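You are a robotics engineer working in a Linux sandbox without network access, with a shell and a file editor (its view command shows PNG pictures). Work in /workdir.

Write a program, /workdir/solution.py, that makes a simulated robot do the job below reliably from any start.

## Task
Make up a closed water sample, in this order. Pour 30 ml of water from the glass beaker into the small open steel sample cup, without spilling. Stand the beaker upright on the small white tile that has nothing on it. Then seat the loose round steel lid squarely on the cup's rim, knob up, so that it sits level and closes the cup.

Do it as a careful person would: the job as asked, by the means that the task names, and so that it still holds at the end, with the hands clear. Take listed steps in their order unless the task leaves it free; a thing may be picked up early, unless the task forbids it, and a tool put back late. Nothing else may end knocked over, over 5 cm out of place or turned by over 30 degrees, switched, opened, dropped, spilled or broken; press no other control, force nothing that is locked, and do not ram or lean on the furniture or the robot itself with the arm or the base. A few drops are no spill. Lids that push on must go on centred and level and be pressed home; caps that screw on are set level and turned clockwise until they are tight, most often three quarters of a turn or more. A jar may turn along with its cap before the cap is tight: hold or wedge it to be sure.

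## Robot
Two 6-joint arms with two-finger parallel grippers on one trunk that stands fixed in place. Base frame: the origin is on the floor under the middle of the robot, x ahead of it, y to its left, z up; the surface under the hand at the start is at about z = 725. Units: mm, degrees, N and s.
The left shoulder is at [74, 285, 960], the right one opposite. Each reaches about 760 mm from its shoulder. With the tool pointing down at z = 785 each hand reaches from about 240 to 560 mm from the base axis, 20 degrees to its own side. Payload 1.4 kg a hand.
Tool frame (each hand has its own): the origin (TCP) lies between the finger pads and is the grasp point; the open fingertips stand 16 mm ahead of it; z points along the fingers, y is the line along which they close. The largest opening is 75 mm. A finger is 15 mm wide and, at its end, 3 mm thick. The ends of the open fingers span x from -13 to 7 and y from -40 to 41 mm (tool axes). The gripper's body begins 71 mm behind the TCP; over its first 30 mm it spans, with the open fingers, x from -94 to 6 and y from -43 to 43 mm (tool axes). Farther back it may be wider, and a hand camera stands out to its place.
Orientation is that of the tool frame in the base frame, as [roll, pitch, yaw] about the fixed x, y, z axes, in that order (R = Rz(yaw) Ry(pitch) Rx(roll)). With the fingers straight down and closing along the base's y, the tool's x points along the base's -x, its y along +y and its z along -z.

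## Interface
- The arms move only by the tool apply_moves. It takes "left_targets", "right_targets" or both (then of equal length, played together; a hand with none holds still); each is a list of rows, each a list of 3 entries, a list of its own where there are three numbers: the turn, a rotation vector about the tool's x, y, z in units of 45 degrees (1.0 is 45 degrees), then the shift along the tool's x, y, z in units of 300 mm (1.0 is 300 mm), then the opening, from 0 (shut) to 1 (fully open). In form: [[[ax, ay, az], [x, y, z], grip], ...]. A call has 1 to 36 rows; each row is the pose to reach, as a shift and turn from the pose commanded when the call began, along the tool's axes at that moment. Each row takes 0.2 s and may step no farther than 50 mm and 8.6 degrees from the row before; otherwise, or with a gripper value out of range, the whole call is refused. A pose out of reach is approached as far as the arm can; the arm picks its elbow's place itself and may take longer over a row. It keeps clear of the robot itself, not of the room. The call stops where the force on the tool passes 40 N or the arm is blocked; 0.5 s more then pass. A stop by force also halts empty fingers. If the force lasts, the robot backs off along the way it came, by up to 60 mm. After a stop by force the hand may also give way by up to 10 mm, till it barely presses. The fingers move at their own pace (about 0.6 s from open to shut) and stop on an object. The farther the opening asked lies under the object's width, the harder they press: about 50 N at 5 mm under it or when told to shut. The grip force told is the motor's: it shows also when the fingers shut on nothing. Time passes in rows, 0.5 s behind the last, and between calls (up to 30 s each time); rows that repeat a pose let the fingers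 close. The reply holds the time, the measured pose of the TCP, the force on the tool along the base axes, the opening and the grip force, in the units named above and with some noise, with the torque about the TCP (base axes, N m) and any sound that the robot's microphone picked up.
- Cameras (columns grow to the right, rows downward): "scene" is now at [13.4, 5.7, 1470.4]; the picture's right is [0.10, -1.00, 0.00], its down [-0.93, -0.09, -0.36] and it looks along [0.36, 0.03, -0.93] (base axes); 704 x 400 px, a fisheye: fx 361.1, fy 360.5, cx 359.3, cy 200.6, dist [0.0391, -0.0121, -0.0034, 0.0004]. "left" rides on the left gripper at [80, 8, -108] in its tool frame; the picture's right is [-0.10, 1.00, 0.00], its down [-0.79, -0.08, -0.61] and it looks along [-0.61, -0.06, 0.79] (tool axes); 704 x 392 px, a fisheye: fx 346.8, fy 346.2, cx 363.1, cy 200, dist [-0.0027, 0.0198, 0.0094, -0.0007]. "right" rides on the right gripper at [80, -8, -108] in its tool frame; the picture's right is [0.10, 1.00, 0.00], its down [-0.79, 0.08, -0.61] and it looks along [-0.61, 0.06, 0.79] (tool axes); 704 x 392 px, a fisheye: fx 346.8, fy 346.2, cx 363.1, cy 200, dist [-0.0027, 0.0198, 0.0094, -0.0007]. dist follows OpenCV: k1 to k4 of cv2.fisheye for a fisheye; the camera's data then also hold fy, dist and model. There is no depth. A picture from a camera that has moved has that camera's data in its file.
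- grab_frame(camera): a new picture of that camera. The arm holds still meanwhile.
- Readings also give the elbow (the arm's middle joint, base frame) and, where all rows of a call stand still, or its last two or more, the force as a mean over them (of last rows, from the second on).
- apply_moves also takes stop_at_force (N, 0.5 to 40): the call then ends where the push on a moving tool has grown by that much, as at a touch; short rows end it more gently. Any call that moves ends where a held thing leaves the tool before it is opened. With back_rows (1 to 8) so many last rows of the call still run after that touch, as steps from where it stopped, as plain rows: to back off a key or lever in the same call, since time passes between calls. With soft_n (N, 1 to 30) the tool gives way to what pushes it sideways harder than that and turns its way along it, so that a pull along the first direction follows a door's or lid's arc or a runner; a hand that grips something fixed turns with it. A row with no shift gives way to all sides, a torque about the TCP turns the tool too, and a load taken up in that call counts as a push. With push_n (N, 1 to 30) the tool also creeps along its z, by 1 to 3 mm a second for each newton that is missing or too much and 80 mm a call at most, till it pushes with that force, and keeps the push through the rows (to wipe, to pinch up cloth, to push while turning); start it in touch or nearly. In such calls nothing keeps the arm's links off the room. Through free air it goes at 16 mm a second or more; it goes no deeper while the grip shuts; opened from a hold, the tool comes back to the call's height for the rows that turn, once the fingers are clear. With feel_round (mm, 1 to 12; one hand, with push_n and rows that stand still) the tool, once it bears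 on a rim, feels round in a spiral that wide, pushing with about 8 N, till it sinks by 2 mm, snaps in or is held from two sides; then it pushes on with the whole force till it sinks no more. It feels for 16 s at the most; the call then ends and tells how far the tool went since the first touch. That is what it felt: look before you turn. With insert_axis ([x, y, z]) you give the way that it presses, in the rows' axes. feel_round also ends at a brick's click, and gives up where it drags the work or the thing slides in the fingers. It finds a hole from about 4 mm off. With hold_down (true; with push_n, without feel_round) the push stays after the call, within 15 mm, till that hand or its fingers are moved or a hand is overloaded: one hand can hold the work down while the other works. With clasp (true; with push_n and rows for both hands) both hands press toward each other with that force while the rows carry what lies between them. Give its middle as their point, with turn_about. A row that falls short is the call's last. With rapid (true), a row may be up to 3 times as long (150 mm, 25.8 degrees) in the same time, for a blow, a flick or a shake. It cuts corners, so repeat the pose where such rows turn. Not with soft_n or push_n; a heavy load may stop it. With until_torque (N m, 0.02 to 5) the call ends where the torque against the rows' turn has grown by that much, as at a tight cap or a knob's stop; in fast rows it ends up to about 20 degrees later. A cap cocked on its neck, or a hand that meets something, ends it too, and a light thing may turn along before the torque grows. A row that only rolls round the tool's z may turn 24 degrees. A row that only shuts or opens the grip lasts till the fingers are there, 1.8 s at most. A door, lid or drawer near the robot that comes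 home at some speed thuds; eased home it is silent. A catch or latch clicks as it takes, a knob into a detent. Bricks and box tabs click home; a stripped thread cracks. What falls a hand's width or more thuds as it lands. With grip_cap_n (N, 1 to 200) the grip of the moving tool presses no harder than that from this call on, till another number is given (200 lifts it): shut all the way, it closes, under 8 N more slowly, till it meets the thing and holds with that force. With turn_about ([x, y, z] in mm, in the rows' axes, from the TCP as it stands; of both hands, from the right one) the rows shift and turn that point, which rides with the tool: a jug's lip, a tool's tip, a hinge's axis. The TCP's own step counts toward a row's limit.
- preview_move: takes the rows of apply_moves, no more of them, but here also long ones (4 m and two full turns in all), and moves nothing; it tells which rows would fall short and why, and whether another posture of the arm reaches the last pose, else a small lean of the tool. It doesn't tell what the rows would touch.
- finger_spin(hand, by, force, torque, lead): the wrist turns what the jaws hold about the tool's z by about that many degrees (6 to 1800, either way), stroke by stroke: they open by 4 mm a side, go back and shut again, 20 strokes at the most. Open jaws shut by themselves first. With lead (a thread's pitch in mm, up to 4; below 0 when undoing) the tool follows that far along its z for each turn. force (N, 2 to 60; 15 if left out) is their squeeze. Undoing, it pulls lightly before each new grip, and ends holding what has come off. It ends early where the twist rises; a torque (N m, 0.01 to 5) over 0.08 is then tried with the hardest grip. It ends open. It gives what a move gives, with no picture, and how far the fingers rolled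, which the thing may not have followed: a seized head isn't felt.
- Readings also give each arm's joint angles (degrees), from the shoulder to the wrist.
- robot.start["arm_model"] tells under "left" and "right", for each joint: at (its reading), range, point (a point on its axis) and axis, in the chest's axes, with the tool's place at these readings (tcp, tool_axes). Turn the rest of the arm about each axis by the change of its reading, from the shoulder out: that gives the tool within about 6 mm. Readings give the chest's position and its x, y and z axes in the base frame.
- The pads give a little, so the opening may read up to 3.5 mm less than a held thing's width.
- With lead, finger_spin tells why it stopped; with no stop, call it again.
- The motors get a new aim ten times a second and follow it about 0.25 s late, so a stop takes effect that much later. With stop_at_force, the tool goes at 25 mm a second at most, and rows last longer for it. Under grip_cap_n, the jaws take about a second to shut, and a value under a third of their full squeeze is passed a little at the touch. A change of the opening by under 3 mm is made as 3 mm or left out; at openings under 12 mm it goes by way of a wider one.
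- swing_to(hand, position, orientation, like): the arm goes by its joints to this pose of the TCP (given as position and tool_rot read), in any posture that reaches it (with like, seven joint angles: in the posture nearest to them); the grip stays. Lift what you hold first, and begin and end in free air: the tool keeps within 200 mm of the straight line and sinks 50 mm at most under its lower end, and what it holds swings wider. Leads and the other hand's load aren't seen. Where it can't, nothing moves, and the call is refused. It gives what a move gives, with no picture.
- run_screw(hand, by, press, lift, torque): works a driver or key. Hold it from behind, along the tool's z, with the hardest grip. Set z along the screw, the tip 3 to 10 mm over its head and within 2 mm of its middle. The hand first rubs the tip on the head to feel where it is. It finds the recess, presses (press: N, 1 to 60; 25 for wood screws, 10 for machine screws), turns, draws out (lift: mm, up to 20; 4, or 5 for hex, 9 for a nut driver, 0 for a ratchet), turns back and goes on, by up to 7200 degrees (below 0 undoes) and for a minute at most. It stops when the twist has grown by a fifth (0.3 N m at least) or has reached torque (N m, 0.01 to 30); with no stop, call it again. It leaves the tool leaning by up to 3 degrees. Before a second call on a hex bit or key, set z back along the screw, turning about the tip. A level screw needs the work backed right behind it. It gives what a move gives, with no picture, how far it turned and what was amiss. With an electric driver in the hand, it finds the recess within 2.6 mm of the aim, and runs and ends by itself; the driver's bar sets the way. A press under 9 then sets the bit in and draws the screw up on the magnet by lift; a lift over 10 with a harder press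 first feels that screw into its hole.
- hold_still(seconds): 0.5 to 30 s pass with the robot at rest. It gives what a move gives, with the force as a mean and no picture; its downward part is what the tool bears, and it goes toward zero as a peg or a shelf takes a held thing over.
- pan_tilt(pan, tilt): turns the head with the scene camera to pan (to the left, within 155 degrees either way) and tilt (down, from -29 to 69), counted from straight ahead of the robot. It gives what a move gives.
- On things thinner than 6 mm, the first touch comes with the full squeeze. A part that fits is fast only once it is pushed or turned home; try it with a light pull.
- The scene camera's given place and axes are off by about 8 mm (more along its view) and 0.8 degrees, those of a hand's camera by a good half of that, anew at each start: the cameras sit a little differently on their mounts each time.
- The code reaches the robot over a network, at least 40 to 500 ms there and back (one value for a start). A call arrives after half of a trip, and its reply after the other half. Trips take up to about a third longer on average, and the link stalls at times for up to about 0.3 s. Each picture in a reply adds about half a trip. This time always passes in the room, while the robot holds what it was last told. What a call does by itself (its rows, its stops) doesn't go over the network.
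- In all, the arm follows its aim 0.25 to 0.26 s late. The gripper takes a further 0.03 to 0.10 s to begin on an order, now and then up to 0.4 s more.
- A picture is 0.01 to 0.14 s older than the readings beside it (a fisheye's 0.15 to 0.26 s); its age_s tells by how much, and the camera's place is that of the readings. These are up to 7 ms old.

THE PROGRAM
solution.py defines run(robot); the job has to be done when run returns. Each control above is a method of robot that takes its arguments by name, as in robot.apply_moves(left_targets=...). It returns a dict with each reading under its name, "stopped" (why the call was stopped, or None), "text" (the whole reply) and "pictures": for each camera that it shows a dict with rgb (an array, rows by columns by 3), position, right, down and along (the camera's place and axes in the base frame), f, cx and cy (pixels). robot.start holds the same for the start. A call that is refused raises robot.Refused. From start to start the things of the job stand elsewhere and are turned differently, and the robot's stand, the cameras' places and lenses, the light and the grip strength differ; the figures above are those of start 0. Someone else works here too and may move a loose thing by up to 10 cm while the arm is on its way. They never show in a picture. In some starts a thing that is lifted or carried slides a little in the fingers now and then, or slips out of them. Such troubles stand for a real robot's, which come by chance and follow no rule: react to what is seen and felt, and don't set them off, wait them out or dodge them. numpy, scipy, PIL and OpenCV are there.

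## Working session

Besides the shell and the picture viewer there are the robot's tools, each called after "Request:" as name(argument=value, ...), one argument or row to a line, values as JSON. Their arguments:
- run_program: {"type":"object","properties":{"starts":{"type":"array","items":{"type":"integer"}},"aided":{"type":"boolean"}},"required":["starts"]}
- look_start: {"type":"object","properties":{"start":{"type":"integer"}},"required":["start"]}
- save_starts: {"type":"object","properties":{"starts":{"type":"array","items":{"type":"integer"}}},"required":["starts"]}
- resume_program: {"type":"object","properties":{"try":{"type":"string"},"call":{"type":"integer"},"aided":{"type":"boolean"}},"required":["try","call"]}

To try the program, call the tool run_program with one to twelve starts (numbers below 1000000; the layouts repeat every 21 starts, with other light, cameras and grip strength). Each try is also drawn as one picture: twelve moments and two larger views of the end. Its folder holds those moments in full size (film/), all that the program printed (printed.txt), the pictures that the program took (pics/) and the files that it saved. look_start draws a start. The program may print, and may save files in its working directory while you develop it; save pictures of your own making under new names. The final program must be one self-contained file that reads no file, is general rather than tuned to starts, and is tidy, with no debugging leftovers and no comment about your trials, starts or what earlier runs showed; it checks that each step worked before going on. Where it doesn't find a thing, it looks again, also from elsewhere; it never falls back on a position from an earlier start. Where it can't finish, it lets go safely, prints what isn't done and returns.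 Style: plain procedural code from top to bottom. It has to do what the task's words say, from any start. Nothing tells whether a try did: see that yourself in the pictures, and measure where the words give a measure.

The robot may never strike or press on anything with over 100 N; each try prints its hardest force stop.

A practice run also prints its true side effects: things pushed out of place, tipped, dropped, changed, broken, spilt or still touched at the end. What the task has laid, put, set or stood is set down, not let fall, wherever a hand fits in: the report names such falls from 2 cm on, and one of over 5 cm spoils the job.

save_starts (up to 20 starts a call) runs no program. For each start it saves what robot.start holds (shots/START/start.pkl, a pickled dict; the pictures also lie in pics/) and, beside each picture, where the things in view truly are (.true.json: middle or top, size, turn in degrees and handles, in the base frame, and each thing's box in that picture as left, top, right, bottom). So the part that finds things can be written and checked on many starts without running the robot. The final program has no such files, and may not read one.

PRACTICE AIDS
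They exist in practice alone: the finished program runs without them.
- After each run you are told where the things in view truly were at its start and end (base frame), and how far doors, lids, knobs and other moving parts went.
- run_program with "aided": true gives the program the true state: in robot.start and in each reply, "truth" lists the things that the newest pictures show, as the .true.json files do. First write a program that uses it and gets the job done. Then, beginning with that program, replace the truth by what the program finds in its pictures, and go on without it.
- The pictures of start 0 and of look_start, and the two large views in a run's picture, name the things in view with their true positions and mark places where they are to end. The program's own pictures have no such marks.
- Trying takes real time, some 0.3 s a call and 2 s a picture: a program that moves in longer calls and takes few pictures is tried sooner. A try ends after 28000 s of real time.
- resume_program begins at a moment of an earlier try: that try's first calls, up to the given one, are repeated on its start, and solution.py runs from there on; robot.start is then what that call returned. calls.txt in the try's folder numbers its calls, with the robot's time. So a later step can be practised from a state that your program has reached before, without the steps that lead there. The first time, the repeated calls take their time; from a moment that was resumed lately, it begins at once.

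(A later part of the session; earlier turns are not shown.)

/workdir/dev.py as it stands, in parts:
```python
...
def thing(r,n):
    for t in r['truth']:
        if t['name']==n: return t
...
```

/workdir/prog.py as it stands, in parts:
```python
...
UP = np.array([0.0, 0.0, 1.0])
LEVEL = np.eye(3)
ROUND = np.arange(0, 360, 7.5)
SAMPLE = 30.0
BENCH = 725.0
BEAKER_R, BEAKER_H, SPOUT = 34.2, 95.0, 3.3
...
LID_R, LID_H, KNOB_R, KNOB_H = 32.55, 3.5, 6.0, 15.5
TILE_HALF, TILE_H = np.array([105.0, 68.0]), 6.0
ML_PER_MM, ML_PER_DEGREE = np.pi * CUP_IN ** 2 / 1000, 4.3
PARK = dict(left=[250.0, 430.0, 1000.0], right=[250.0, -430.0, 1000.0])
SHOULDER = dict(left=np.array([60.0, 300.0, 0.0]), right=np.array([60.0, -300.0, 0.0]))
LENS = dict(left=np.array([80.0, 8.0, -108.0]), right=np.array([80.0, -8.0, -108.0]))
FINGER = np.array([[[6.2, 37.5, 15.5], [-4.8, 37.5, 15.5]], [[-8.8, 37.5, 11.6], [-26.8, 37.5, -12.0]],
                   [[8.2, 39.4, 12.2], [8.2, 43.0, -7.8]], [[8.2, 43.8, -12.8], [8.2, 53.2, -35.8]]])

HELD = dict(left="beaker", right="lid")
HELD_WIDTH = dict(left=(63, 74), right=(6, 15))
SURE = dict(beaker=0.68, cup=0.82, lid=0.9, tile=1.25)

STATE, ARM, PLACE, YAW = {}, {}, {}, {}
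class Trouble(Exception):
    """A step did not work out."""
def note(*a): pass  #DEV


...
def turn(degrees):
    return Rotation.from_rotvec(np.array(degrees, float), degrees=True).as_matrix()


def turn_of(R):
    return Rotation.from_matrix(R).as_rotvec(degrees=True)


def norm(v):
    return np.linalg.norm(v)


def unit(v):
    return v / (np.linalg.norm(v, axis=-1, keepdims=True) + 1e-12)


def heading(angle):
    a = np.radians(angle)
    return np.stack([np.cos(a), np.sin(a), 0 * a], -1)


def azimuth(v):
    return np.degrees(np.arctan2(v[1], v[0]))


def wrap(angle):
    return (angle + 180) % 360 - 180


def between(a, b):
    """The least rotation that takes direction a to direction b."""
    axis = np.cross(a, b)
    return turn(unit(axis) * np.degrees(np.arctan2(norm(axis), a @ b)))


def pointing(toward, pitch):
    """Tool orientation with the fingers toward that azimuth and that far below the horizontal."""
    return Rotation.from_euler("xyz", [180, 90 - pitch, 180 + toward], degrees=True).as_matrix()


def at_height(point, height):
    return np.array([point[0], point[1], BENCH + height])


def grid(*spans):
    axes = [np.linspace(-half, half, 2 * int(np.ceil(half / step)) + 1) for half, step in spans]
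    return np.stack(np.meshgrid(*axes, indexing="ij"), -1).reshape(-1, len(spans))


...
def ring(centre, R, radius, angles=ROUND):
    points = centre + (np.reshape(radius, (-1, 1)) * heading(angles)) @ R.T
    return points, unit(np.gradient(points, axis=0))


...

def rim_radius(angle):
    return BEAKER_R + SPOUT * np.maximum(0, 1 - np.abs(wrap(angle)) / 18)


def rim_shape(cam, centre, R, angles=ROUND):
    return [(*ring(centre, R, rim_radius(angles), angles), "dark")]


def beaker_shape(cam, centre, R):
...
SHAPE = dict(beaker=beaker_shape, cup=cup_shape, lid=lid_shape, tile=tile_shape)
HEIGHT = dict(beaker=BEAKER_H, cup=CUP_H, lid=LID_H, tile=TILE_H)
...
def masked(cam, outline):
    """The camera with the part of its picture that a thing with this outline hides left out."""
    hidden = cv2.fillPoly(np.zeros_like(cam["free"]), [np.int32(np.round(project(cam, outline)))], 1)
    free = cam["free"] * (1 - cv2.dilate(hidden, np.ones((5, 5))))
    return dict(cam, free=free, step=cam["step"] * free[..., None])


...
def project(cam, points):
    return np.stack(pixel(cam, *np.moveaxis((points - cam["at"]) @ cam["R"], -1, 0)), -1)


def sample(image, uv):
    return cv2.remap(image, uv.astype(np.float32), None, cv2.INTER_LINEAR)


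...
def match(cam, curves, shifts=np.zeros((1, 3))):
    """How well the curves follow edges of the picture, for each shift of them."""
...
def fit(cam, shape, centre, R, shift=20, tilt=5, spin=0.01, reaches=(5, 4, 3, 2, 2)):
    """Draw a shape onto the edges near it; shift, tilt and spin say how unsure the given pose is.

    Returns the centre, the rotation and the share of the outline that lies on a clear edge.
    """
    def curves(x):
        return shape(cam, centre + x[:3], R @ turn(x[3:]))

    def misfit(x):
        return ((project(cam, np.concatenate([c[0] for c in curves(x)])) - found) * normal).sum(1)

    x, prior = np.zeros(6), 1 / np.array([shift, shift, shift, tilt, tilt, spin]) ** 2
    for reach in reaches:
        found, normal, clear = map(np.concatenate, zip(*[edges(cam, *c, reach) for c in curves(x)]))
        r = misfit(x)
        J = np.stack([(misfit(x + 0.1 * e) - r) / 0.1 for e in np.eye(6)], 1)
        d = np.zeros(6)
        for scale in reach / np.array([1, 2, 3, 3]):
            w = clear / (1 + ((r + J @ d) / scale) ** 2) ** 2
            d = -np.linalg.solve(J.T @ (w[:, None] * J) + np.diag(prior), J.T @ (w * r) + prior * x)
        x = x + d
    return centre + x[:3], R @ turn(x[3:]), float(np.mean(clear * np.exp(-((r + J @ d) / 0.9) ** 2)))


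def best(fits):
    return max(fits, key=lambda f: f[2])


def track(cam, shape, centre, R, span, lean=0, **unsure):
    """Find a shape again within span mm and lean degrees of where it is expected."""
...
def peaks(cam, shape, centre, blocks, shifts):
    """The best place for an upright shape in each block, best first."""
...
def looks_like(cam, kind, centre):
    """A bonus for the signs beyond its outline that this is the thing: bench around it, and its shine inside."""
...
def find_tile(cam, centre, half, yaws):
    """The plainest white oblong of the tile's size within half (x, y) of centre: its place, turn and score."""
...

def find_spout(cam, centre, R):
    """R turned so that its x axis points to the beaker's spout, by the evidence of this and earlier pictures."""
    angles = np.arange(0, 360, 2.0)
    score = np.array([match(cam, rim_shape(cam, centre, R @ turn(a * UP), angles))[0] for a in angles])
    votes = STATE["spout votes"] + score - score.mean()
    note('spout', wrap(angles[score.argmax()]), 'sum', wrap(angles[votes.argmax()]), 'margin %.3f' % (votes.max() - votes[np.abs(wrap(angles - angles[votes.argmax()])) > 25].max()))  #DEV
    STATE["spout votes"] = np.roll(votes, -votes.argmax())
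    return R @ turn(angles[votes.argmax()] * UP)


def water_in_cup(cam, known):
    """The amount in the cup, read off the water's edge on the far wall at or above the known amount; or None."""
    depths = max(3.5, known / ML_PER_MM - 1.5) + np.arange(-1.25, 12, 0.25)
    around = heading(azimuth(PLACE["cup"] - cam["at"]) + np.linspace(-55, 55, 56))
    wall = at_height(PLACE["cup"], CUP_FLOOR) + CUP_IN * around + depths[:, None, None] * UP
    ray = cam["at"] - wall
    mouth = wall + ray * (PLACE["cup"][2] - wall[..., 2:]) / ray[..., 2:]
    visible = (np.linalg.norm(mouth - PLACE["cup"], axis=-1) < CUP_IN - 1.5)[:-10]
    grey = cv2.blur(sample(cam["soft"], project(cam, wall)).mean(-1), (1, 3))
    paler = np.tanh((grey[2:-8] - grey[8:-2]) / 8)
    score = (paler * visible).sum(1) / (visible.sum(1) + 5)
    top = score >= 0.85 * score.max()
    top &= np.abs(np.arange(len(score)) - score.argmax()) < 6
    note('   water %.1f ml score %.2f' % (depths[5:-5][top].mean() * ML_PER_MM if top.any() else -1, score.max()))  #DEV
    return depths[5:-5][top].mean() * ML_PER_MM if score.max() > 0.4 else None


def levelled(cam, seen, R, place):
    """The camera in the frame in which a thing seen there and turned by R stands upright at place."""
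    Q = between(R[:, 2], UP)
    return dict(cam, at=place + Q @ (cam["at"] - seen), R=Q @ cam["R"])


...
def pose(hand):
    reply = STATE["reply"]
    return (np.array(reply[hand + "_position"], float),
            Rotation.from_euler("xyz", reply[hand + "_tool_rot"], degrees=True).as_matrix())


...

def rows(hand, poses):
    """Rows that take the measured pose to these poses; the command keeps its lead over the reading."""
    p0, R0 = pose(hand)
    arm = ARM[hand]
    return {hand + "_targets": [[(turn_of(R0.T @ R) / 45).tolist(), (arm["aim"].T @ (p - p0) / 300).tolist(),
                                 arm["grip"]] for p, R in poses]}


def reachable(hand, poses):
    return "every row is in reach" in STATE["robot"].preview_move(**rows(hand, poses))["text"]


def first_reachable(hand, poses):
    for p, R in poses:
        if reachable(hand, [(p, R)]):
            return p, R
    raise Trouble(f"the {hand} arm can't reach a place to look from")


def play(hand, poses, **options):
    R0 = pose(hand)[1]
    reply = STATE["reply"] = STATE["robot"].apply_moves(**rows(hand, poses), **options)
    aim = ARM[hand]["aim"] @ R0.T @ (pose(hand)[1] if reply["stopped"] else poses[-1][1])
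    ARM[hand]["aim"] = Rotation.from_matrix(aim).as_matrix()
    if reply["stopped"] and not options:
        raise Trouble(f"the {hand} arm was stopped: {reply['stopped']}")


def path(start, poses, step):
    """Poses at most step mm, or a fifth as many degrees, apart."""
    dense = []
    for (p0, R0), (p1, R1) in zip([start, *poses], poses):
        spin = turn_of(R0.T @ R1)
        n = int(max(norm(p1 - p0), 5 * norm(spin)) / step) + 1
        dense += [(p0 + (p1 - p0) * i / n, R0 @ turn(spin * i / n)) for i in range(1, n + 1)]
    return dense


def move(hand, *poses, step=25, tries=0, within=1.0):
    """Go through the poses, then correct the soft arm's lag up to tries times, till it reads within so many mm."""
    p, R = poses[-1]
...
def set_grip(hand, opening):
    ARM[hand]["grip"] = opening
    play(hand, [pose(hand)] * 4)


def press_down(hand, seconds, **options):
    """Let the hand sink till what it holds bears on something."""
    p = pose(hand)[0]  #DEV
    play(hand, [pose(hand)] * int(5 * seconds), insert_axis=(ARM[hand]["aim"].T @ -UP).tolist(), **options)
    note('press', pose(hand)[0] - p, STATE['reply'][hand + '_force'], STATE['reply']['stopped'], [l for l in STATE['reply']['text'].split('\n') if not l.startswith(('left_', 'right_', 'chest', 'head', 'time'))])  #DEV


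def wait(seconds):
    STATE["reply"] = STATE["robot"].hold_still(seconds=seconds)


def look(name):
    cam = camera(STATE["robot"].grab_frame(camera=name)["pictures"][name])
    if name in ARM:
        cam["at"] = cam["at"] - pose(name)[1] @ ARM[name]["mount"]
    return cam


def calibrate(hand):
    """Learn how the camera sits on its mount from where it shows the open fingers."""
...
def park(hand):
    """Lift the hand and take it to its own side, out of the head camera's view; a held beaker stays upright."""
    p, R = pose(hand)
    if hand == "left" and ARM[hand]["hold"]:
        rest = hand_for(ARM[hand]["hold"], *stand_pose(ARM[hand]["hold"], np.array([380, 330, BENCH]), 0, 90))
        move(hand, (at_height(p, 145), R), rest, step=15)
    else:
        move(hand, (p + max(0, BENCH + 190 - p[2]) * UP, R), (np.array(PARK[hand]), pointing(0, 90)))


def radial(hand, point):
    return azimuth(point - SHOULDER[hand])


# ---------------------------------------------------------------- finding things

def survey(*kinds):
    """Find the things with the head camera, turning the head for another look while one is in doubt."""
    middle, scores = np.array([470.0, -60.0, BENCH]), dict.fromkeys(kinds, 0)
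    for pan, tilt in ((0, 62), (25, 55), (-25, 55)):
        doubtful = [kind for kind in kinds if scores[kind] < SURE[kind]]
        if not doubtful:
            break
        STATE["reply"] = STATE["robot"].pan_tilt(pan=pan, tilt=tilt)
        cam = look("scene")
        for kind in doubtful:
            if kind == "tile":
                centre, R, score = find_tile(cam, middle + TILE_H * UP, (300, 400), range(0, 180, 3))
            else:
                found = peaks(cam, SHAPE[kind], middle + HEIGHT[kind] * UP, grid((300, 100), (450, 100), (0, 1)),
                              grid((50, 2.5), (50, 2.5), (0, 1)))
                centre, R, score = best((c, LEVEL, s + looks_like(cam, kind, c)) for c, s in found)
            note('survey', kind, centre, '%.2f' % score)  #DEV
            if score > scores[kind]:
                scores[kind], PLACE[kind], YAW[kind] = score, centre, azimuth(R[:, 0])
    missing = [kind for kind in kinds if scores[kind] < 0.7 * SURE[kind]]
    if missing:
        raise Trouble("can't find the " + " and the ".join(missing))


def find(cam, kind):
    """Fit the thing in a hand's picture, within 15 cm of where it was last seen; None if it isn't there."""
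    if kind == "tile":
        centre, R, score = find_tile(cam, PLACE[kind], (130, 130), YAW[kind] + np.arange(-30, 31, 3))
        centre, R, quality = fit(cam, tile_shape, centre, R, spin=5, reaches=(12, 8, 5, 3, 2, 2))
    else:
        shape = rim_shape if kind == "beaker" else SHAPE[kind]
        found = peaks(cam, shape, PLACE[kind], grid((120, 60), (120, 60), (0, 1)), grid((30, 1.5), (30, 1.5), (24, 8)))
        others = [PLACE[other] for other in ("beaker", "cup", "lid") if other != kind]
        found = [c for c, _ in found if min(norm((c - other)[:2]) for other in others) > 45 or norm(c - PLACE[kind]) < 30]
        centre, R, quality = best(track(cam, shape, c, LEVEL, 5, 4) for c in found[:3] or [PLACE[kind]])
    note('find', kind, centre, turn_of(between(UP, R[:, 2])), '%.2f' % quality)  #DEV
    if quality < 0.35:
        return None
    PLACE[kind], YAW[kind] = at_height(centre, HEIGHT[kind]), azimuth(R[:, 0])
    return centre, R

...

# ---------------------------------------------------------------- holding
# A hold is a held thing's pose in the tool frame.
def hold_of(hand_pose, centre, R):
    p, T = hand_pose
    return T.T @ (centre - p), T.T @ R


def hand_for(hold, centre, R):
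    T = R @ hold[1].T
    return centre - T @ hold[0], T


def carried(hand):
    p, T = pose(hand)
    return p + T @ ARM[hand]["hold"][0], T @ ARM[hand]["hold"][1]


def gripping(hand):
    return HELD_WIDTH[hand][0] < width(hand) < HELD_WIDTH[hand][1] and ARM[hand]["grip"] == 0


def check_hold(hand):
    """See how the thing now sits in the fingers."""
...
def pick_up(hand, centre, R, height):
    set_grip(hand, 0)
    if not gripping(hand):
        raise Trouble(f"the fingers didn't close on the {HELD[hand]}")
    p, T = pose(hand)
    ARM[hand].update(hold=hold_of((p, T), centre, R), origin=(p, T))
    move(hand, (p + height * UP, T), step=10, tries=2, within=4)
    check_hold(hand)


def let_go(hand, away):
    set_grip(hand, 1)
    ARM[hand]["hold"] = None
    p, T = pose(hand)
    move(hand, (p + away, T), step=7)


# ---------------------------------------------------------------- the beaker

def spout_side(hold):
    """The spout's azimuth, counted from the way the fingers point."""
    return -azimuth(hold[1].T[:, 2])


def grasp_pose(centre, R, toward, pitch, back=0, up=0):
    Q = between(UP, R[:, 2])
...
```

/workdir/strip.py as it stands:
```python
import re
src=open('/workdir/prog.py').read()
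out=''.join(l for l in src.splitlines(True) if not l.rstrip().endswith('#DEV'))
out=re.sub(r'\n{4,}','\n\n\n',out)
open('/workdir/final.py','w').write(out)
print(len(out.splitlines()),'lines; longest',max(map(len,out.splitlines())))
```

```bash
cd /workdir; cp prog.py prog_019.py; python3 - <<'EOF'
s=open('prog.py').read()
def rep(a,b):
    global s
    assert s.count(a)==1,(s.count(a),a)
    s=s.replace(a,b)
def block(start,end,new):
    global s
    i=s.index(start); j=s.index(end,i) if end else len(s)
    s=s[:i]+new+s[j:]

rep('''HELD = dict(left="beaker", right="lid")
HELD_WIDTH = dict(left=(63, 74), right=(6, 15))
SURE = dict(beaker=0.68, cup=0.82, lid=0.9, tile=1.25)
''','''BULK = np.array([[80, 0, -108], [-70, 0, -88], [-20, 40, -88], [-20, -40, -88], [-15, 40, -25], [-15, -40, -25]])
BULK_RADIUS = np.array([35, 32, 32, 32, 15, 15])
DECK_EDGE, DECK_TOP = 163.0, 860.0

HELD = dict(left="beaker", right="lid")
HELD_WIDTH = dict(left=(63, 74), right=(6, 15))
POUR_PITCH, POUR_SIDE = 34, 55
SURE_FAR = dict(beaker=0.68, cup=0.82, lid=0.9, tile=1.25)
SURE_NEAR = dict(beaker=0.4, cup=0.55, lid=0.55, tile=0.4)
''')
rep('''-36, 35.8''' if False else '''[8.2, 53.2, -35.8]]])

BULK''','''[8.2, 53.2, -35.8]]])
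BULK''')
rep('''def rim_radius(angle):
    return BEAKER_R + SPOUT * np.maximum(0, 1 - np.abs(wrap(angle)) / 18)


def rim_shape(cam, centre, R, angles=ROUND):
    return [(*ring(centre, R, rim_radius(angles), angles), "dark")]
''','''def rim_shape(cam, centre, R, angles=ROUND):
    radius = BEAKER_R + SPOUT * np.maximum(0, 1 - np.abs(wrap(angles)) / 18)
    return [(*ring(centre, R, radius, angles), "dark")]
''')
rep('''    Returns the centre, the rotation and the share of the outline that lies on a clear edge.''','''    Returns the centre, the rotation and the share of the outline in view that lies on a clear edge.''')
rep('''    return centre + x[:3], R @ turn(x[3:]), float(np.mean(clear * np.exp(-((r + J @ d) / 0.9) ** 2)))''',
'''    visible = max(sample(cam["free"], found[None]).mean(), 0.5)
    return centre + x[:3], R @ turn(x[3:]), float(np.mean(clear * np.exp(-((r + J @ d) / 0.9) ** 2)) / visible)''')
block('def find_spout(','def water_in_cup(','''def spout_votes(cam, centre, R):
    """For every second degree of azimuth, how much the picture speaks for the beaker's spout being there."""
    angles, upright = np.arange(0, 360, 2), between(UP, R[:, 2])
    score = np.array([match(cam, rim_shape(cam, centre, upright @ turn(a * UP), angles))[0] for a in angles])
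    return score - score.mean()


''')
block('def rows(hand, poses):','def path(start','''def rows(hand, poses):
    """Rows that take the measured pose to these poses; the command keeps its lead over the reading."""
    p0, R0 = pose(hand)
    return {hand + "_targets": [[(turn_of(R0.T @ R) / 45).tolist(), (R0.T @ (p - p0) / 300).tolist(), ARM[hand]["grip"]]
                                for p, R in poses]}


def radial(hand, point):
    return azimuth(point - SHOULDER[hand])


def reachable(hand, poses, margin=12):
    """Whether the arm can go through the poses, with a margin both to its own body and to its full stretch."""
    probes = [(p + margin * way, R) for p, R in poses for way in (heading(180), heading(radial(hand, p)))]
    return "every row is in reach" in STATE["robot"].preview_move(**rows(hand, probes))["text"]


def workable(hand, poses, place, others=()):
    """Whether the hand reaches the poses, keeps off the other things and sees the place past the robot's deck."""
    near = at_height(place, 0) + BEAKER_R * heading(180)
    for p, R in poses:
        eye = p + R @ LENS[hand]
        if np.interp(DECK_TOP, [near[2], eye[2]], [near[0], eye[0]]) < DECK_EDGE:
            return False
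        for other in others:
            x, y, z = (p + BULK @ R.T - PLACE[other]).T
            if (np.hypot(np.maximum(np.hypot(x, y) - BEAKER_R, 0), np.maximum(z, 0)) < BULK_RADIUS).any():
                return False
    return reachable(hand, poses)


def play(hand, poses, **options):
    reply = STATE["reply"] = STATE["robot"].apply_moves(**rows(hand, poses), **options)
    if 'out of reach' in reply['text']: note('SHORT', reply['text'].split('can: ')[1].split('\\n')[0])  #DEV
    if reply["stopped"] and not options:
        raise Trouble(f"the {hand} arm was stopped: {reply['stopped']}")
    if "out of reach" in reply["text"] and norm(poses[-1][0] - pose(hand)[0]) > 20:
        raise Trouble(f"the {hand} arm fell short of its goal")


''')
rep('''insert_axis=(ARM[hand]["aim"].T @ -UP).tolist()''','''insert_axis=(-UP @ pose(hand)[1]).tolist()''')
rep('''def radial(hand, point):
    return azimuth(point - SHOULDER[hand])


# ---------------------------------------------------------------- finding''','''# ---------------------------------------------------------------- finding''')
block('def survey(*kinds):','# ---------------------------------------------------------------- holding','''def survey(*kinds):
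    """Find the things with the head camera, turning the head for another look while one is in doubt."""
    middle, scores = np.array([470.0, -60.0, BENCH]), dict.fromkeys(kinds, 0)
    for pan, tilt in ((0, 62), (25, 55), (-25, 55)):
        doubtful = [kind for kind in kinds if scores[kind] < SURE_FAR[kind]]
        if not doubtful:
            break
        STATE["reply"] = STATE["robot"].pan_tilt(pan=pan, tilt=tilt)
        cam = STATE["overview"] = look("scene")
        for kind in doubtful:
            if kind == "tile":
                centre, R, score = find_tile(cam, middle + TILE_H * UP, (300, 400), range(0, 180, 3))
            else:
                found = peaks(cam, SHAPE[kind], middle + HEIGHT[kind] * UP, grid((300, 100), (450, 100), (0, 1)),
                              grid((50, 2.5), (50, 2.5), (0, 1)))
                centre, R, score = best((c, LEVEL, s + looks_like(cam, kind, c) - 0.15 * taken(kind, c))
                                        for c, s in found)
            note('survey', kind, centre, '%.2f' % score)  #DEV
            if score > scores[kind]:
                scores[kind], PLACE[kind], YAW[kind] = score, centre, azimuth(R[:, 0])
    missing = [kind for kind in kinds if scores[kind] < 0.7 * SURE_FAR[kind]]
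    if missing:
        raise Trouble("can't find the " + " and the ".join(missing))


def taken(kind, place):
    """Whether another round thing is known to stand at that place."""
    return any(norm((place - PLACE[other])[:2]) < 45 for other in PLACE if other not in (kind, "tile"))


def find(cam, kind):
    """Fit the thing in a hand's picture, within 15 cm of where it was last seen; None if it isn't there."""
    if kind == "tile":
        centre, R, _ = find_tile(cam, PLACE[kind], (130, 130), YAW[kind] + np.arange(-30, 31, 3))
        centre, R, quality = fit(cam, tile_shape, centre, R, spin=5, reaches=(12, 8, 5, 3, 2, 2))
    else:
        shape = rim_shape if kind == "beaker" else SHAPE[kind]
        found = peaks(cam, shape, PLACE[kind], grid((120, 60), (120, 60), (0, 1)), grid((30, 1.5), (30, 1.5), (24, 8)))
        found = [c for c, _ in found if norm(c - PLACE[kind]) < 30 or not taken(kind, c)]
        centre, R, quality = best(track(cam, shape, c, LEVEL, 5, 4) for c in found[:3])
    note('find', kind, centre, turn_of(between(UP, R[:, 2])), '%.2f' % quality)  #DEV
    if quality < SURE_NEAR[kind]:
        return None
    PLACE[kind], YAW[kind] = at_height(centre, HEIGHT[kind]), azimuth(R[:, 0])
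    return centre, R


def follow(cam, kind, centre, R, span, lean=0, **unsure):
    """Track a thing that should be close to where it was."""
    centre, R, quality = track(cam, SHAPE[kind], centre, R, span, lean, **unsure)
    note('  follow', kind, centre, turn_of(between(UP, R[:, 2])), '%.2f' % quality)  #DEV
    if quality < 0.55 * SURE_NEAR[kind]:
        raise Trouble(f"the {kind} isn't where it was")
    return centre, R


def go_and_view(hand, poses, place, others=(), **how):
    """Move to the first of the poses from which the hand's camera can see the place."""
    for candidate in poses:
        if workable(hand, [candidate], place, others):
            return move(hand, candidate, **how)
    raise Trouble(f"the {hand} arm can't reach a place to look from")


def hover(hand, side):
    """Bring the hand's camera over the thing that this hand is to take."""
    place = PLACE[HELD[hand]]
    lens = LENS[hand] + dict(left=210, right=245)[hand] * unit(np.array([-0.4, 0, 1]))
    pitches = (85, 72, 60, 50) if side == 0 and hand == "left" else (72, 60, 85, 100, 115, 50)
    turns = [pointing(radial(hand, place) + side + by, pitch) for pitch in pitches for by in (0, -35, 35)]
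    go_and_view(hand, [(place - R @ lens, R) for R in turns], place)
    if ARM[hand]["mount quality"] < 0.6:
        calibrate(hand)


def look_down(hand):
    """Fit the thing from above; look again if it has been moved, and from elsewhere if it doesn't show."""
    kind = HELD[hand]
    for side in (0, 0, 30, -30):
        expected = PLACE[kind]
        hover(hand, side)
        found = find(look(hand), kind)
        if found and norm(PLACE[kind] - expected) < 45:
            return found
    raise Trouble(f"the {hand} camera doesn't show the {kind}")


def watch(kind, point, sides, distance):
    """Put the right camera aslant over the point, at the first azimuth that the arm reaches, and fit the thing."""
    views = [(point + distance * (0.74 * heading(side) + 0.67 * UP), pointing(side + 180 - by, pitch))
             for side in sides for by, pitch in ((55, 67), (48, 60))]
    go_and_view("right", [(eye - R @ LENS["right"], R) for eye, R in views], point, tries=1, within=5)
    for _ in range(2):
        wait(1)
        found = find(look("right"), kind)
        if found:
            return dict(kind=kind, seen=found[0], R=found[1])
    raise Trouble(f"the right camera doesn't show the {kind}")


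''')
rep('''    ARM[hand].update(hold=hold_of((p, T), centre, R), origin=(p, T))
    move(hand, (p + height * UP, T), step=10, tries=2, within=4)
''','''    ARM[hand].update(hold=hold_of((p, T), centre, R), origin=(p, T))
    move(hand, (p + height * UP, T), step=10, tries=2, within=4)
''')
block('# ---------------------------------------------------------------- the beaker',None,'''def set_down(hand, p, T):
    """Lower the held thing to the bench at about this pose of the hand, and let it go."""
    move(hand, (p + 10 * UP, T), step=8, tries=2, within=3)
    press_down(hand, 2.5, push_n=3)
    let_go(hand, 75 * UP)


# ---------------------------------------------------------------- taking the beaker

def see_beaker():
    """Fit the beaker from above, and from further sides till it is clear where its spout is."""
    centre, R = look_down("left")
    votes = 0
    for count, side in enumerate((0, -30, 25, -55, 50)):
        if side:
            hover("left", side)
        cam = look("left")
        centre, R, _ = track(cam, rim_shape, centre, R, 14, 4)
        votes = votes + spout_votes(cam, centre, R)
        spout, lead = 2 * votes.argmax(), votes.max() - np.roll(votes, -votes.argmax())[13:-12].max()
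        note('spout', wrap(spout), 'lead %.3f' % lead)  #DEV
        centre, R = follow(cam, "beaker", centre, between(UP, R[:, 2]) @ turn(spout * UP), 1)
        if count > 0 and lead > 0.15:
            break
    return centre, R


def grasp_pose(centre, R, toward, pitch, back=0, up=0):
    upright, depth = between(UP, R[:, 2]), np.interp(pitch, [45, 90], [43, 26])
    return centre + upright @ ((up - depth) * UP - (back + 1) * heading(toward)), upright @ pointing(toward, pitch)


def grasp_path(centre, toward, pitch):
    centre = at_height(centre, BEAKER_H)
    return [grasp_pose(centre, LEVEL, toward, pitch, *offset) for offset in ((52, 55), (52, 0), (0, 0), (0, 35))]


def grasp_beaker(centre, R, toward, pitch, height):
    """Bring the fingers round the beaker from behind, steering by the left camera, and lift it."""
    note('grasp', toward, pitch, 'rel', wrap(toward - radial('left', centre)))  #DEV
    steeper = max(pitch, 48)
    for lean, back, up, span, within in ((steeper, 52, 58, 18, 4), (pitch, 50, 12, 12, 2), (pitch, 40, 0, 6, 1),
                                         (pitch, 20, 0, 5, 1)):
        move("left", grasp_pose(centre, R, toward, lean, back, up), step=15, tries=3, within=within)
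        centre, R = follow(look("left"), "beaker", centre, R, span, 2.5, tilt=2)
    move("left", grasp_pose(centre, R, toward, pitch), step=6, tries=2)
    pick_up("left", centre, R, height)
    return centre, R


def free_spot(centre):
    """The beaker's own place if that is at an easy distance from the shoulder, else bare bench nearby that is."""
    def cost(spot):
        ground = np.concatenate([at_height(c, 0) + grid((50, 5), (50, 5), (0, 1)) for c in (spot, (spot + centre) / 2)])
        covered = sample(cam["blue"], project(cam, ground)[None]) < 0.4 * np.percentile(cam["blue"], 90)
        crowded = min(norm((spot - PLACE[other])[:2]) for other in ("cup", "lid")) < 130
        return norm(spot - centre) + 1000 * (covered.mean() + crowded)

    if 330 < norm((centre - SHOULDER["left"])[:2]) < 470:
        return centre
    cam, sides = STATE["overview"], radial("left", centre) + np.arange(-24, 25, 6)
    return min((SHOULDER["left"] + r * heading(side) + centre[2] * UP for r in (360, 400, 440) for side in sides),
               key=cost)


def turn_beaker(centre, R):
    """Set the beaker down anew, where and turned so that it can be taken for pouring by its spout.

    A beaker too far away to be turned from above is only brought nearer.
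    """
    spot, spout = free_spot(centre), azimuth(R[:, 0])
    start, end = radial("left", centre), radial("left", spot)
    by = wrap(end - 25 - POUR_SIDE - spout)
    sides = [side for side in start + np.arange(-100, 101, 10) if abs(abs(wrap(spout - side)) - 90) > 35]
    turning = sorted(sides, key=lambda side: max(abs(side - start), abs(side + by - end)))[:6]
    fetching = sorted(sides, key=lambda side: abs(side - start + 10))[:4]
    plans = [(pitch, side, by) for pitch in (90, 75) for side in turning]
    plans += [(pitch, side, end - 25 - side) for pitch in (45, POUR_PITCH, 60) for side in fetching]
    for pitch, side, by in plans:
        carry = [grasp_pose(at_height(c, BEAKER_H), LEVEL, side + part * by, pitch, up=up)
                 for c, part, up in (((centre + spot) / 2, 0.5, 35), (spot, 1, 35), (spot, 1, 0))]
        if workable("left", grasp_path(centre, side, pitch) + carry, centre, ["cup"]):
            break
    else:
        raise Trouble("no grasp of the beaker is within reach")
    note('turn to', spot, 'by', by)  #DEV
    standing, R = grasp_beaker(centre, R, side, pitch, 30)
    poses = [hand_for(ARM["left"]["hold"], standing + part * (spot - centre) + up * UP, R @ turn(part * by * UP))
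             for part, up in ((0.5, 30), (1, 30), (1, 0))]
    move("left", *poses[:2], step=18, tries=1, within=4)
    check_hold("left")
    PLACE["beaker"] = at_height(spot, BEAKER_H)
    set_down("left", *hand_for(ARM["left"]["hold"], standing + spot - centre, R @ turn(by * UP)))


def take_beaker():
    """Take the beaker from the side with its spout ahead and to the right of the fingers, turning it first if need be."""
    for _ in range(4):
        centre, R = see_beaker()
        for toward in azimuth(R[:, 0]) + POUR_SIDE + np.array([0, -5]):
            if (-60 < wrap(toward - radial("left", centre)) < 35
                    and workable("left", grasp_path(centre, toward, POUR_PITCH), centre, ["cup"])):
                return grasp_beaker(centre, R, toward, POUR_PITCH, 85)
        turn_beaker(centre, R)
    raise Trouble("the beaker can't be taken for pouring")


# ---------------------------------------------------------------- pouring

def pour_pose(toward, tilt, clear=0):
    """The beaker's pose with its spout over the middle of the cup, as low as its wall allows; or drawn clear of that."""
    R = turn(tilt * heading(toward + 90)) @ turn(toward * UP)
    above = np.interp(tilt, [0, 20, 40, 50, 60, 70, 90], [115, 100, 50, 36, 26, 20, 15])
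    lip = PLACE["cup"] + (above + clear) * UP - (2 + clear) * heading(toward)
    return lip - (BEAKER_R + SPOUT) * R[:, 0], R


def plan_pour():
    """The azimuth to pour toward: about square to the arm, so that the wrist does the tipping."""
    for margin in (25, 5):
        for toward in radial("left", PLACE["cup"]) + np.array([-85, -75, -95, -65]):
            poses = [pour_pose(toward, *stage) for stage in ((0, 25), (40, 25), (55, 0), (78, 0))]
            if reachable("left", [hand_for(ARM["left"]["hold"], *p) for p in poses], margin):
                return toward
    raise Trouble("the cup is out of reach for pouring")


def steer(view, poses, **how):
    """Move the held beaker through these true poses, allowing for the left arm's error as last seen."""
    shift, twist = view.get("error", (0, LEVEL))
    move("left", *[hand_for(ARM["left"]["hold"], centre + shift, twist @ R) for centre, R in poses], **how)


def sight(view, span, lean=0):
    """Fit the cup or tile and the held beaker in the right camera's picture, and learn the left arm's error.

    Returns the camera, levelled on the cup or tile, and the beaker's pose in that frame.
    """
    cam = look("right")
    view["seen"], _ = follow(cam, view["kind"], view["seen"], view["R"], 4, tilt=0.01)
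    cam = levelled(cam, view["seen"], view["R"], PLACE[view["kind"]])
    shift, twist = view.get("error", (0, LEVEL))
    read, turned = carried("left")
    for span, lean in ((span, lean), (span + 12, 4)):
        centre, R, quality = track(cam, beaker_shape, read - shift, twist.T @ turned, span, lean, tilt=1 + lean)
        note('  sight', centre, 'tilt %.1f' % np.degrees(np.arccos(R[2, 2])), 'error', read - centre, turn_of(between(R[:, 2], turned[:, 2])), '%.2f' % quality)  #DEV
        if quality > 0.25 and gripping("left"):
            view["error"] = read - centre, between(R[:, 2], turned[:, 2])
            return cam, centre, R
    raise Trouble("the beaker isn't where the fingers should hold it")


def trickle(view, toward, tilt):
    """Tip the beaker little by little, slower as the cup fills, till the sample is about to be full.

    Each step takes out only a part of the spout's offset, since the soft arm overshoots a full correction.
    """
    step = 0
    for _ in range(70):
        cam, centre, R = sight(view, 4)
        before, seen = STATE["poured"], water_in_cup(cam, STATE["poured"])
        poured = STATE["poured"] = seen or before + ML_PER_DEGREE * step * (before > 0)
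        goal, tipped = pour_pose(toward, tilt)
        offset, twist, gain = centre - goal, turn_of(R @ tipped.T), max(poured - before, 0)
        note('TILT', tilt, 'poured', poured, 'lip off', offset, twist)  #DEV
        if poured + gain > SAMPLE - 1 or tilt > 84:
            break
        step = np.clip(0.1 + 0.06 * (SAMPLE - poured) - 0.2 * gain, 0, 1.5) * (norm(offset) < 9)
        tilt += step
        goal, tipped = pour_pose(toward, tilt)
        steer(view, [(goal + 0.6 * offset, turn(0.7 * twist) @ tipped)], step=5)
    return tilt


def pour():
    if not ARM["left"]["hold"]:
        take_beaker()
    set_grip("right", 0)
    for _ in range(3):
        expected, toward = PLACE["cup"], plan_pour()
        note('way', toward, 'side', spout_side(ARM['left']['hold']))  #DEV
        steer({}, [pour_pose(toward, 0, 25)], step=15, tries=1, within=5)
        view = watch("cup", PLACE["cup"], toward + np.array([50, 62, 38, 75, 25]), 230)
        if norm(PLACE["cup"] - expected) < 35:
            break
        park("right")
    else:
        raise Trouble("the cup doesn't stay in one place")
    check_hold("left")
    tilt = 48
    try:
        steer(view, [pour_pose(toward, 20, 25), pour_pose(toward, 38, 25)], step=15, tries=1, within=4)
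        sight(view, 30, 4)
        steer(view, [pour_pose(toward, 43, 8)], step=8, tries=1, within=3)
        sight(view, 8, 2.5)
        for _ in range(3):
            steer(view, [pour_pose(toward, tilt)], step=5)
            tilt = trickle(view, toward, tilt) - 3
            steer(view, [pour_pose(toward, tilt - 3, 2), pour_pose(toward, tilt - 8, 5)], step=10)
            wait(2)
            STATE["poured"] = water_in_cup(sight(view, 8)[0], STATE["poured"]) or STATE["poured"]
            note('RESULT', STATE['poured'])  #DEV
            if STATE["poured"] > SAMPLE - 2:
                break
    finally:
        steer(view, [pour_pose(toward, t, 20) for t in (tilt - 12, 20, 0)], step=12)
    water_in_cup(sight(view, 12, 4)[0], STATE["poured"])  #DEV
    if STATE["poured"] < SAMPLE - 3:
        raise Trouble(f"the cup shows only {STATE['poured']:.0f} ml")


# ---------------------------------------------------------------- standing the beaker

def stand_pose(spot, toward, gap):
    """The held beaker's pose that far over a spot, with the fingers toward that azimuth."""
    return spot + (BEAKER_H + gap) * UP, turn((toward + spout_side(ARM["left"]["hold"])) * UP)


def plan_stand():
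    """Choose a spot well inside the tile that the arm reaches, and the azimuth to come from."""
    axes = turn(YAW["tile"] * UP)[:, :2]
    near = -np.sign(unit(PLACE["tile"] - SHOULDER["left"]) @ axes)
    for part, margin in ((0.2, 35), (0.6, 25), (0.9, 10), (1.1, 0)):
        spot = PLACE["tile"] + axes @ (part * near * (TILE_HALF - BEAKER_R - 12))
        toward = radial("left", spot)
        poses = [hand_for(ARM["left"]["hold"], *stand_pose(spot, toward, gap)) for gap in (45, 0)]
        if reachable("left", poses, margin):
            note('stand', part, spot)  #DEV
            return spot, toward
    raise Trouble("the tile is out of reach")


def stand_beaker():
    if not ARM["left"]["hold"]:
        take_beaker()
    check_hold("left")
    set_grip("right", 0)
    p, T = pose("right")
    move("right", (p + 50 * UP - 50 * heading(radial("right", p) + 45), T))
    view = watch("tile", PLACE["tile"] + 30 * UP, radial("right", PLACE["tile"]) + np.array([195, 180, 210]), 330)
    spot, toward = plan_stand()
    for gap, span, lean, within in ((50, 25, 4, 4), (22, 8, 2.5, 2), (9, 5, 2.5, 2)):
        steer(view, [stand_pose(spot, toward, gap)], step=15, tries=2, within=within)
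        _, centre, R = sight(view, span, lean)
        note('   spot off', centre - stand_pose(spot, toward, gap)[0])  #DEV
    for _ in range(3):
        press_down("left", 2.5, push_n=3)
        _, centre, R = sight(view, 6)
        if centre[2] < PLACE["tile"][2] + BEAKER_H + 7:
            break
    else:
        raise Trouble("the beaker doesn't come down on the tile")
    let_go("left", 20 * UP - 55 * heading(toward))
    park("left")
    cam = look("right")
    view["seen"], _ = follow(cam, "tile", view["seen"], view["R"], 6, tilt=0.01)
    cam = levelled(cam, view["seen"], view["R"], PLACE["tile"])
    PLACE["beaker"], _ = follow(cam, "beaker", centre, between(R[:, 2], UP) @ R, 12)
    if (np.abs((PLACE["beaker"] - PLACE["tile"]) @ turn(YAW["tile"] * UP))[:2] > TILE_HALF - BEAKER_R).any():
        raise Trouble("the beaker stands over the tile's edge")


# ---------------------------------------------------------------- the lid

def knob_pose(centre, R, toward, pitch, up=0):
    T = between(UP, R[:, 2]) @ pointing(toward, pitch)
    return centre + (KNOB_H + up) * R[:, 2] - T @ [0, 0, 11], T


def plan_knob(centre, pitch):
    """The azimuth from which fingers with this pitch can come down on a knob there; or None."""
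    others = ["beaker"] + ["cup"] * bool(norm((centre - PLACE["cup"])[:2]) > 45)
    for toward in radial("right", centre) + np.array([0, 25, -25, 50, -50]):
        if workable("right", [knob_pose(centre, LEVEL, toward, pitch, up) for up in (100, 40, -5)], centre, others):
            return toward
    return None


def take_lid(centre, R):
    """Grasp the lid's knob, steering by the right camera, and lift it."""
    for pitch in (62, 72, 82, 92, 104, 116, 52):
        toward = plan_knob(centre, pitch)
        if toward is not None and plan_knob(PLACE["cup"], pitch) is not None:
            break
    else:
        raise Trouble("the lid is out of reach")
    note('knob', toward, pitch)  #DEV
    for up, span in ((45, 16), (14, 6), (2, 5)):
        move("right", knob_pose(centre, R, toward, pitch, up), step=12, tries=2)
        centre, R = follow(look("right"), "lid", centre, R, span, 2.5, tilt=2)
    move("right", knob_pose(centre, R, toward, pitch), step=10, tries=2)
    STATE["knob pitch"] = pitch
    pick_up("right", centre, R, BENCH + 115 - centre[2])


def lay_lid():
    """Centre the held lid over the cup, feel it into its seat and let go. Returns the cup's pose as last seen."""
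    for height in (75, 95, 110):
        expected, toward = PLACE["cup"], plan_knob(PLACE["cup"], STATE["knob pitch"])
        if toward is None:
            raise Trouble("the cup is out of reach")
        spin = turn((toward + spout_side(ARM["right"]["hold"])) * UP)
        move("right", hand_for(ARM["right"]["hold"], expected + height * UP, spin), step=20, tries=1, within=4)
        check_hold("right")
        found = find(masked(look("right"), ring(*carried("right"), LID_R)[0]), "cup")
        if found and norm(PLACE["cup"] - expected) < 30:
            break
    else:
        raise Trouble("the right camera doesn't show the cup")
    cup, upright = found[0], between(UP, found[1][:, 2])
    for up in (40, 20):
        goal = hand_for(ARM["right"]["hold"], cup + up * upright[:, 2], upright @ spin)
        move("right", goal, step=10, tries=2, within=1.5)
        cam = look("right")
        lid = follow(cam, "lid", *carried("right"), 6)
        ARM["right"]["hold"] = hold_of(pose("right"), *lid)
        cup, upright = follow(masked(cam, ring(*lid, LID_R)[0]), "cup", cup, upright, 6, tilt=0.5)
    move("right", hand_for(ARM["right"]["hold"], cup + 9 * upright[:, 2], upright @ spin), step=5, tries=1)
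    look("right")  #DEV
    press_down("right", 0.6, push_n=4, feel_round=6)
    look("right")  #DEV
    let_go("right", 45 * UP)
    return cup, upright


def close_cup():
    lid = None
    for _ in range(3):
        if not ARM["right"]["hold"]:
            set_grip("right", 1)
            take_lid(*(lid or look_down("right")))
        cup, upright = lay_lid()
        lid = centre, R = follow(look("right"), "lid", cup, upright, 12, 4)
        lean, off = norm(turn_of(between(upright[:, 2], R[:, 2]))), norm(((centre - cup) @ upright)[:2])
        note('SEAT lean', lean, 'off', (centre - cup) @ upright)  #DEV
        if lean < 1.8 and off < 10:
            return
    raise Trouble(f"the lid leans by {lean:.0f} degrees and lies {off:.0f} mm from where the cup stood")


# ---------------------------------------------------------------- the job

def regroup(kinds):
    """Clear the hands away, with what they still hold, and look anew for those of the things that lie loose."""
    for hand in ("right", "left"):
        if not gripping(hand):
            let_go(hand, 30 * UP)
        park(hand)
        if not ARM[hand]["hold"]:
            calibrate(hand)
    survey(*(kind for kind in kinds if all(kind != HELD[hand] or not ARM[hand]["hold"] for hand in ARM)))


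def put_back(hand):
    """Set a held thing down where it was taken from."""
    p, T = ARM[hand]["origin"]
    park(hand)
    move(hand, (at_height(p, 145), T), step=15, tries=1, within=5)
    set_down(hand, p, T)


def attempt(step, kinds, fresh):
    """Try a step of the job a few times, each time from a new look at the bench. Tells whether it worked."""
    for _ in range(4):
        try:
            if not fresh:
                regroup(kinds)
            step()
            return True
        except (Trouble, STATE["robot"].Refused) as trouble:
            print(f"{step.__name__}: {trouble}")
            note('TROUBLE', trouble)  #DEV
            fresh = False
    return False


def run(robot):
    STATE.update(robot=robot, reply=robot.start, poured=0)
    for hand in PARK:
        ARM[hand] = {"grip": 1, "hold": None, "mount": np.zeros(3), "mount quality": 0}
    steps = [("pour the sample", pour, ("cup", "beaker", "lid", "tile")),
             ("stand the beaker on the tile", stand_beaker, ("beaker", "tile")),
             ("seat the lid on the cup", close_cup, ("cup", "lid"))]
    done = 0
    while done < len(steps) and attempt(*steps[done][1:], fresh=done > 0):
        done += 1
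    for hand in ("right", "left"):
        try:
            if ARM[hand]["hold"] and gripping(hand):
                put_back(hand)
            park(hand)
        except (Trouble, robot.Refused) as trouble:
            print(f"clearing the {hand} hand: {trouble}")
    if done < len(steps):
        print("Not done: " + "; ".join(step[0] for step in steps[done:]))
    else:
        print(f"Done: {STATE['poured']:.0f} ml in the closed cup, the beaker on the tile.")
''')
rep('''def carried(hand):''','''def spout_side(hold):
    """The azimuth of the held thing's x axis, which is the beaker's spout, counted from the way the fingers point."""
    return azimuth(hold[1][1, :] * [1, -1, 0]) - 90 if False else wrap(90 - azimuth(hold[1][1]))


def carried(hand):''')
rep('''    return azimuth(hold[1][1, :] * [1, -1, 0]) - 90 if False else wrap(90 - azimuth(hold[1][1]))''','''    return wrap(90 - azimuth(hold[1][1]))''')
rep('''*stand_pose(ARM[hand]["hold"], np.array([380, 330, BENCH]), 0, 90))''','''*stand_pose(np.array([420, 270, BENCH]), -15, 90))''')
rep('''    def cost(spot):
        ground''','''    def cost(spot):
        ground''')
open('prog.py','w').write(s)
EOF
python3 - <<'EOF'
import sys; sys.path.insert(0,'/workdir')
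from prog import *
for pitch in (34,90,116):
    c=np.zeros(3); R=turn(20*UP); print(spout_side(hold_of(grasp_pose(c,R,75,pitch),c,R)))
EOF
python3 -m pyflakes prog.py 2>/dev/null; python3 strip.py; awk 'length>120' final.py
```

```text
-55.0
-55.0
-55.0
988 lines; longest 122
    """Take the beaker from the side with its spout ahead and to the right of the fingers, turning it first if need be."""
    """The beaker's pose with its spout over the middle of the cup, as low as its wall allows; or drawn clear of that."""
```

```bash
cd /workdir; ls; wc -l prog.py; cat wrap.py; cat strip.py
```

```text
__pycache__
crops.py
data.py
dev.py
draw.py
exp_head.py
final.py
kin.py
mont.py
pics
plan1.py
prog.py
prog_018.py
prog_019.py
runs
see.py
sheet.py
shots
solution.py
start0
strip.py
t1.py
t2.py
t3.py
t4.py
t5.py
t_bk.py
t_bk2.py
t_clear.py
t_clear2.py
t_det.py
t_feas.py
t_feas2.py
t_feas3.py
t_feas4.py
t_feas_base.py
t_fing.py
t_fing2.py
t_fing3.py
t_geo.py
t_lev.py
t_rad.py
t_rad2.py
t_rad3.py
t_sp.py
t_sp2.py
t_stat.py
t_sur.py
t_sur2.py
t_sur3.py
t_vol.py
tools_list.py
view
vis.py
wrap.py
1017 prog.py
import sys; sys.path.insert(0,'/workdir')
import pickle, traceback, time, numpy as np
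import prog
np.set_printoptions(precision=1,suppress=True,linewidth=200)
MAIN=None
NAMES={'lab beaker':'beaker','steel sample cup':'cup','flat cup lid':'lid','small white tile':'tile'}
class Proxy:
    def __init__(s,r):
        s.r=r; s.start=r.start; s.Refused=r.Refused; s.log=[]; s.last=r.start; s.f=open('notes.txt','w'); s.n=0; s.seen={}
    def note(s,*a):
        print(*[round(float(x),1) if isinstance(x,(float,np.floating)) else x for x in a],file=s.f,flush=True)
        if s.log: s.log[-1]['notes'].append(a)
    def changed(s,t):
        v=(t['centre'],t['tilt'],t['yaw']); c=s.seen.get(t['name'])!=v; s.seen[t['name']]=v; return c
    def __getattr__(s,name):
        def call(**k):
            r=getattr(s.r,name)(**k); s.n+=1
            if name=='grab_frame':
                c=k['camera']; fr=sys._getframe(2)
                s.log.append(dict(tag=fr.f_code.co_name,cam=c,pic=r['pictures'][c],r={k:v for k,v in s.last.items() if k!='pictures'},truth=r.get('truth'),notes=[],
                    arm=pickle.loads(pickle.dumps(prog.ARM)),place=dict(prog.PLACE),view=dict(fr.f_locals.get('view',{})),poured=prog.STATE.get('poured'),
                    loc={k:v for k,v in fr.f_locals.items() if isinstance(v,(int,float,str,np.ndarray,tuple,np.floating))}))
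                t=' '.join(f"{NAMES[t['name']]}={t['centre']}/{t['tilt']}/{t['yaw']:.0f}" for t in (r.get('truth') or []) if t['name'] in NAMES and s.changed(t)).replace('.0','').replace(', ',',')
                print(f"#{len(s.log)-1} call {s.n} t={s.last['time']} {c} {fr.f_code.co_name} | {t}",file=s.f,flush=True)
            elif name!='preview_move': s.last=r
            return r
        return call
def run(robot):
    p=Proxy(robot); prog.note=p.note; t=time.time()
    try: (MAIN or prog.run)(p)
    except Exception: traceback.print_exc(limit=-3,file=sys.stdout)
    finally:
        pickle.dump(p.log,open('log.pkl','wb')); print('real %.0f s'%(time.time()-t))
import re
src=open('/workdir/prog.py').read()
out=''.join(l for l in src.splitlines(True) if not l.rstrip().endswith('#DEV'))
out=re.sub(r'\n{4,}','\n\n\n',out)
open('/workdir/final.py','w').write(out)
print(len(out.splitlines()),'lines; longest',max(map(len,out.splitlines())))
```

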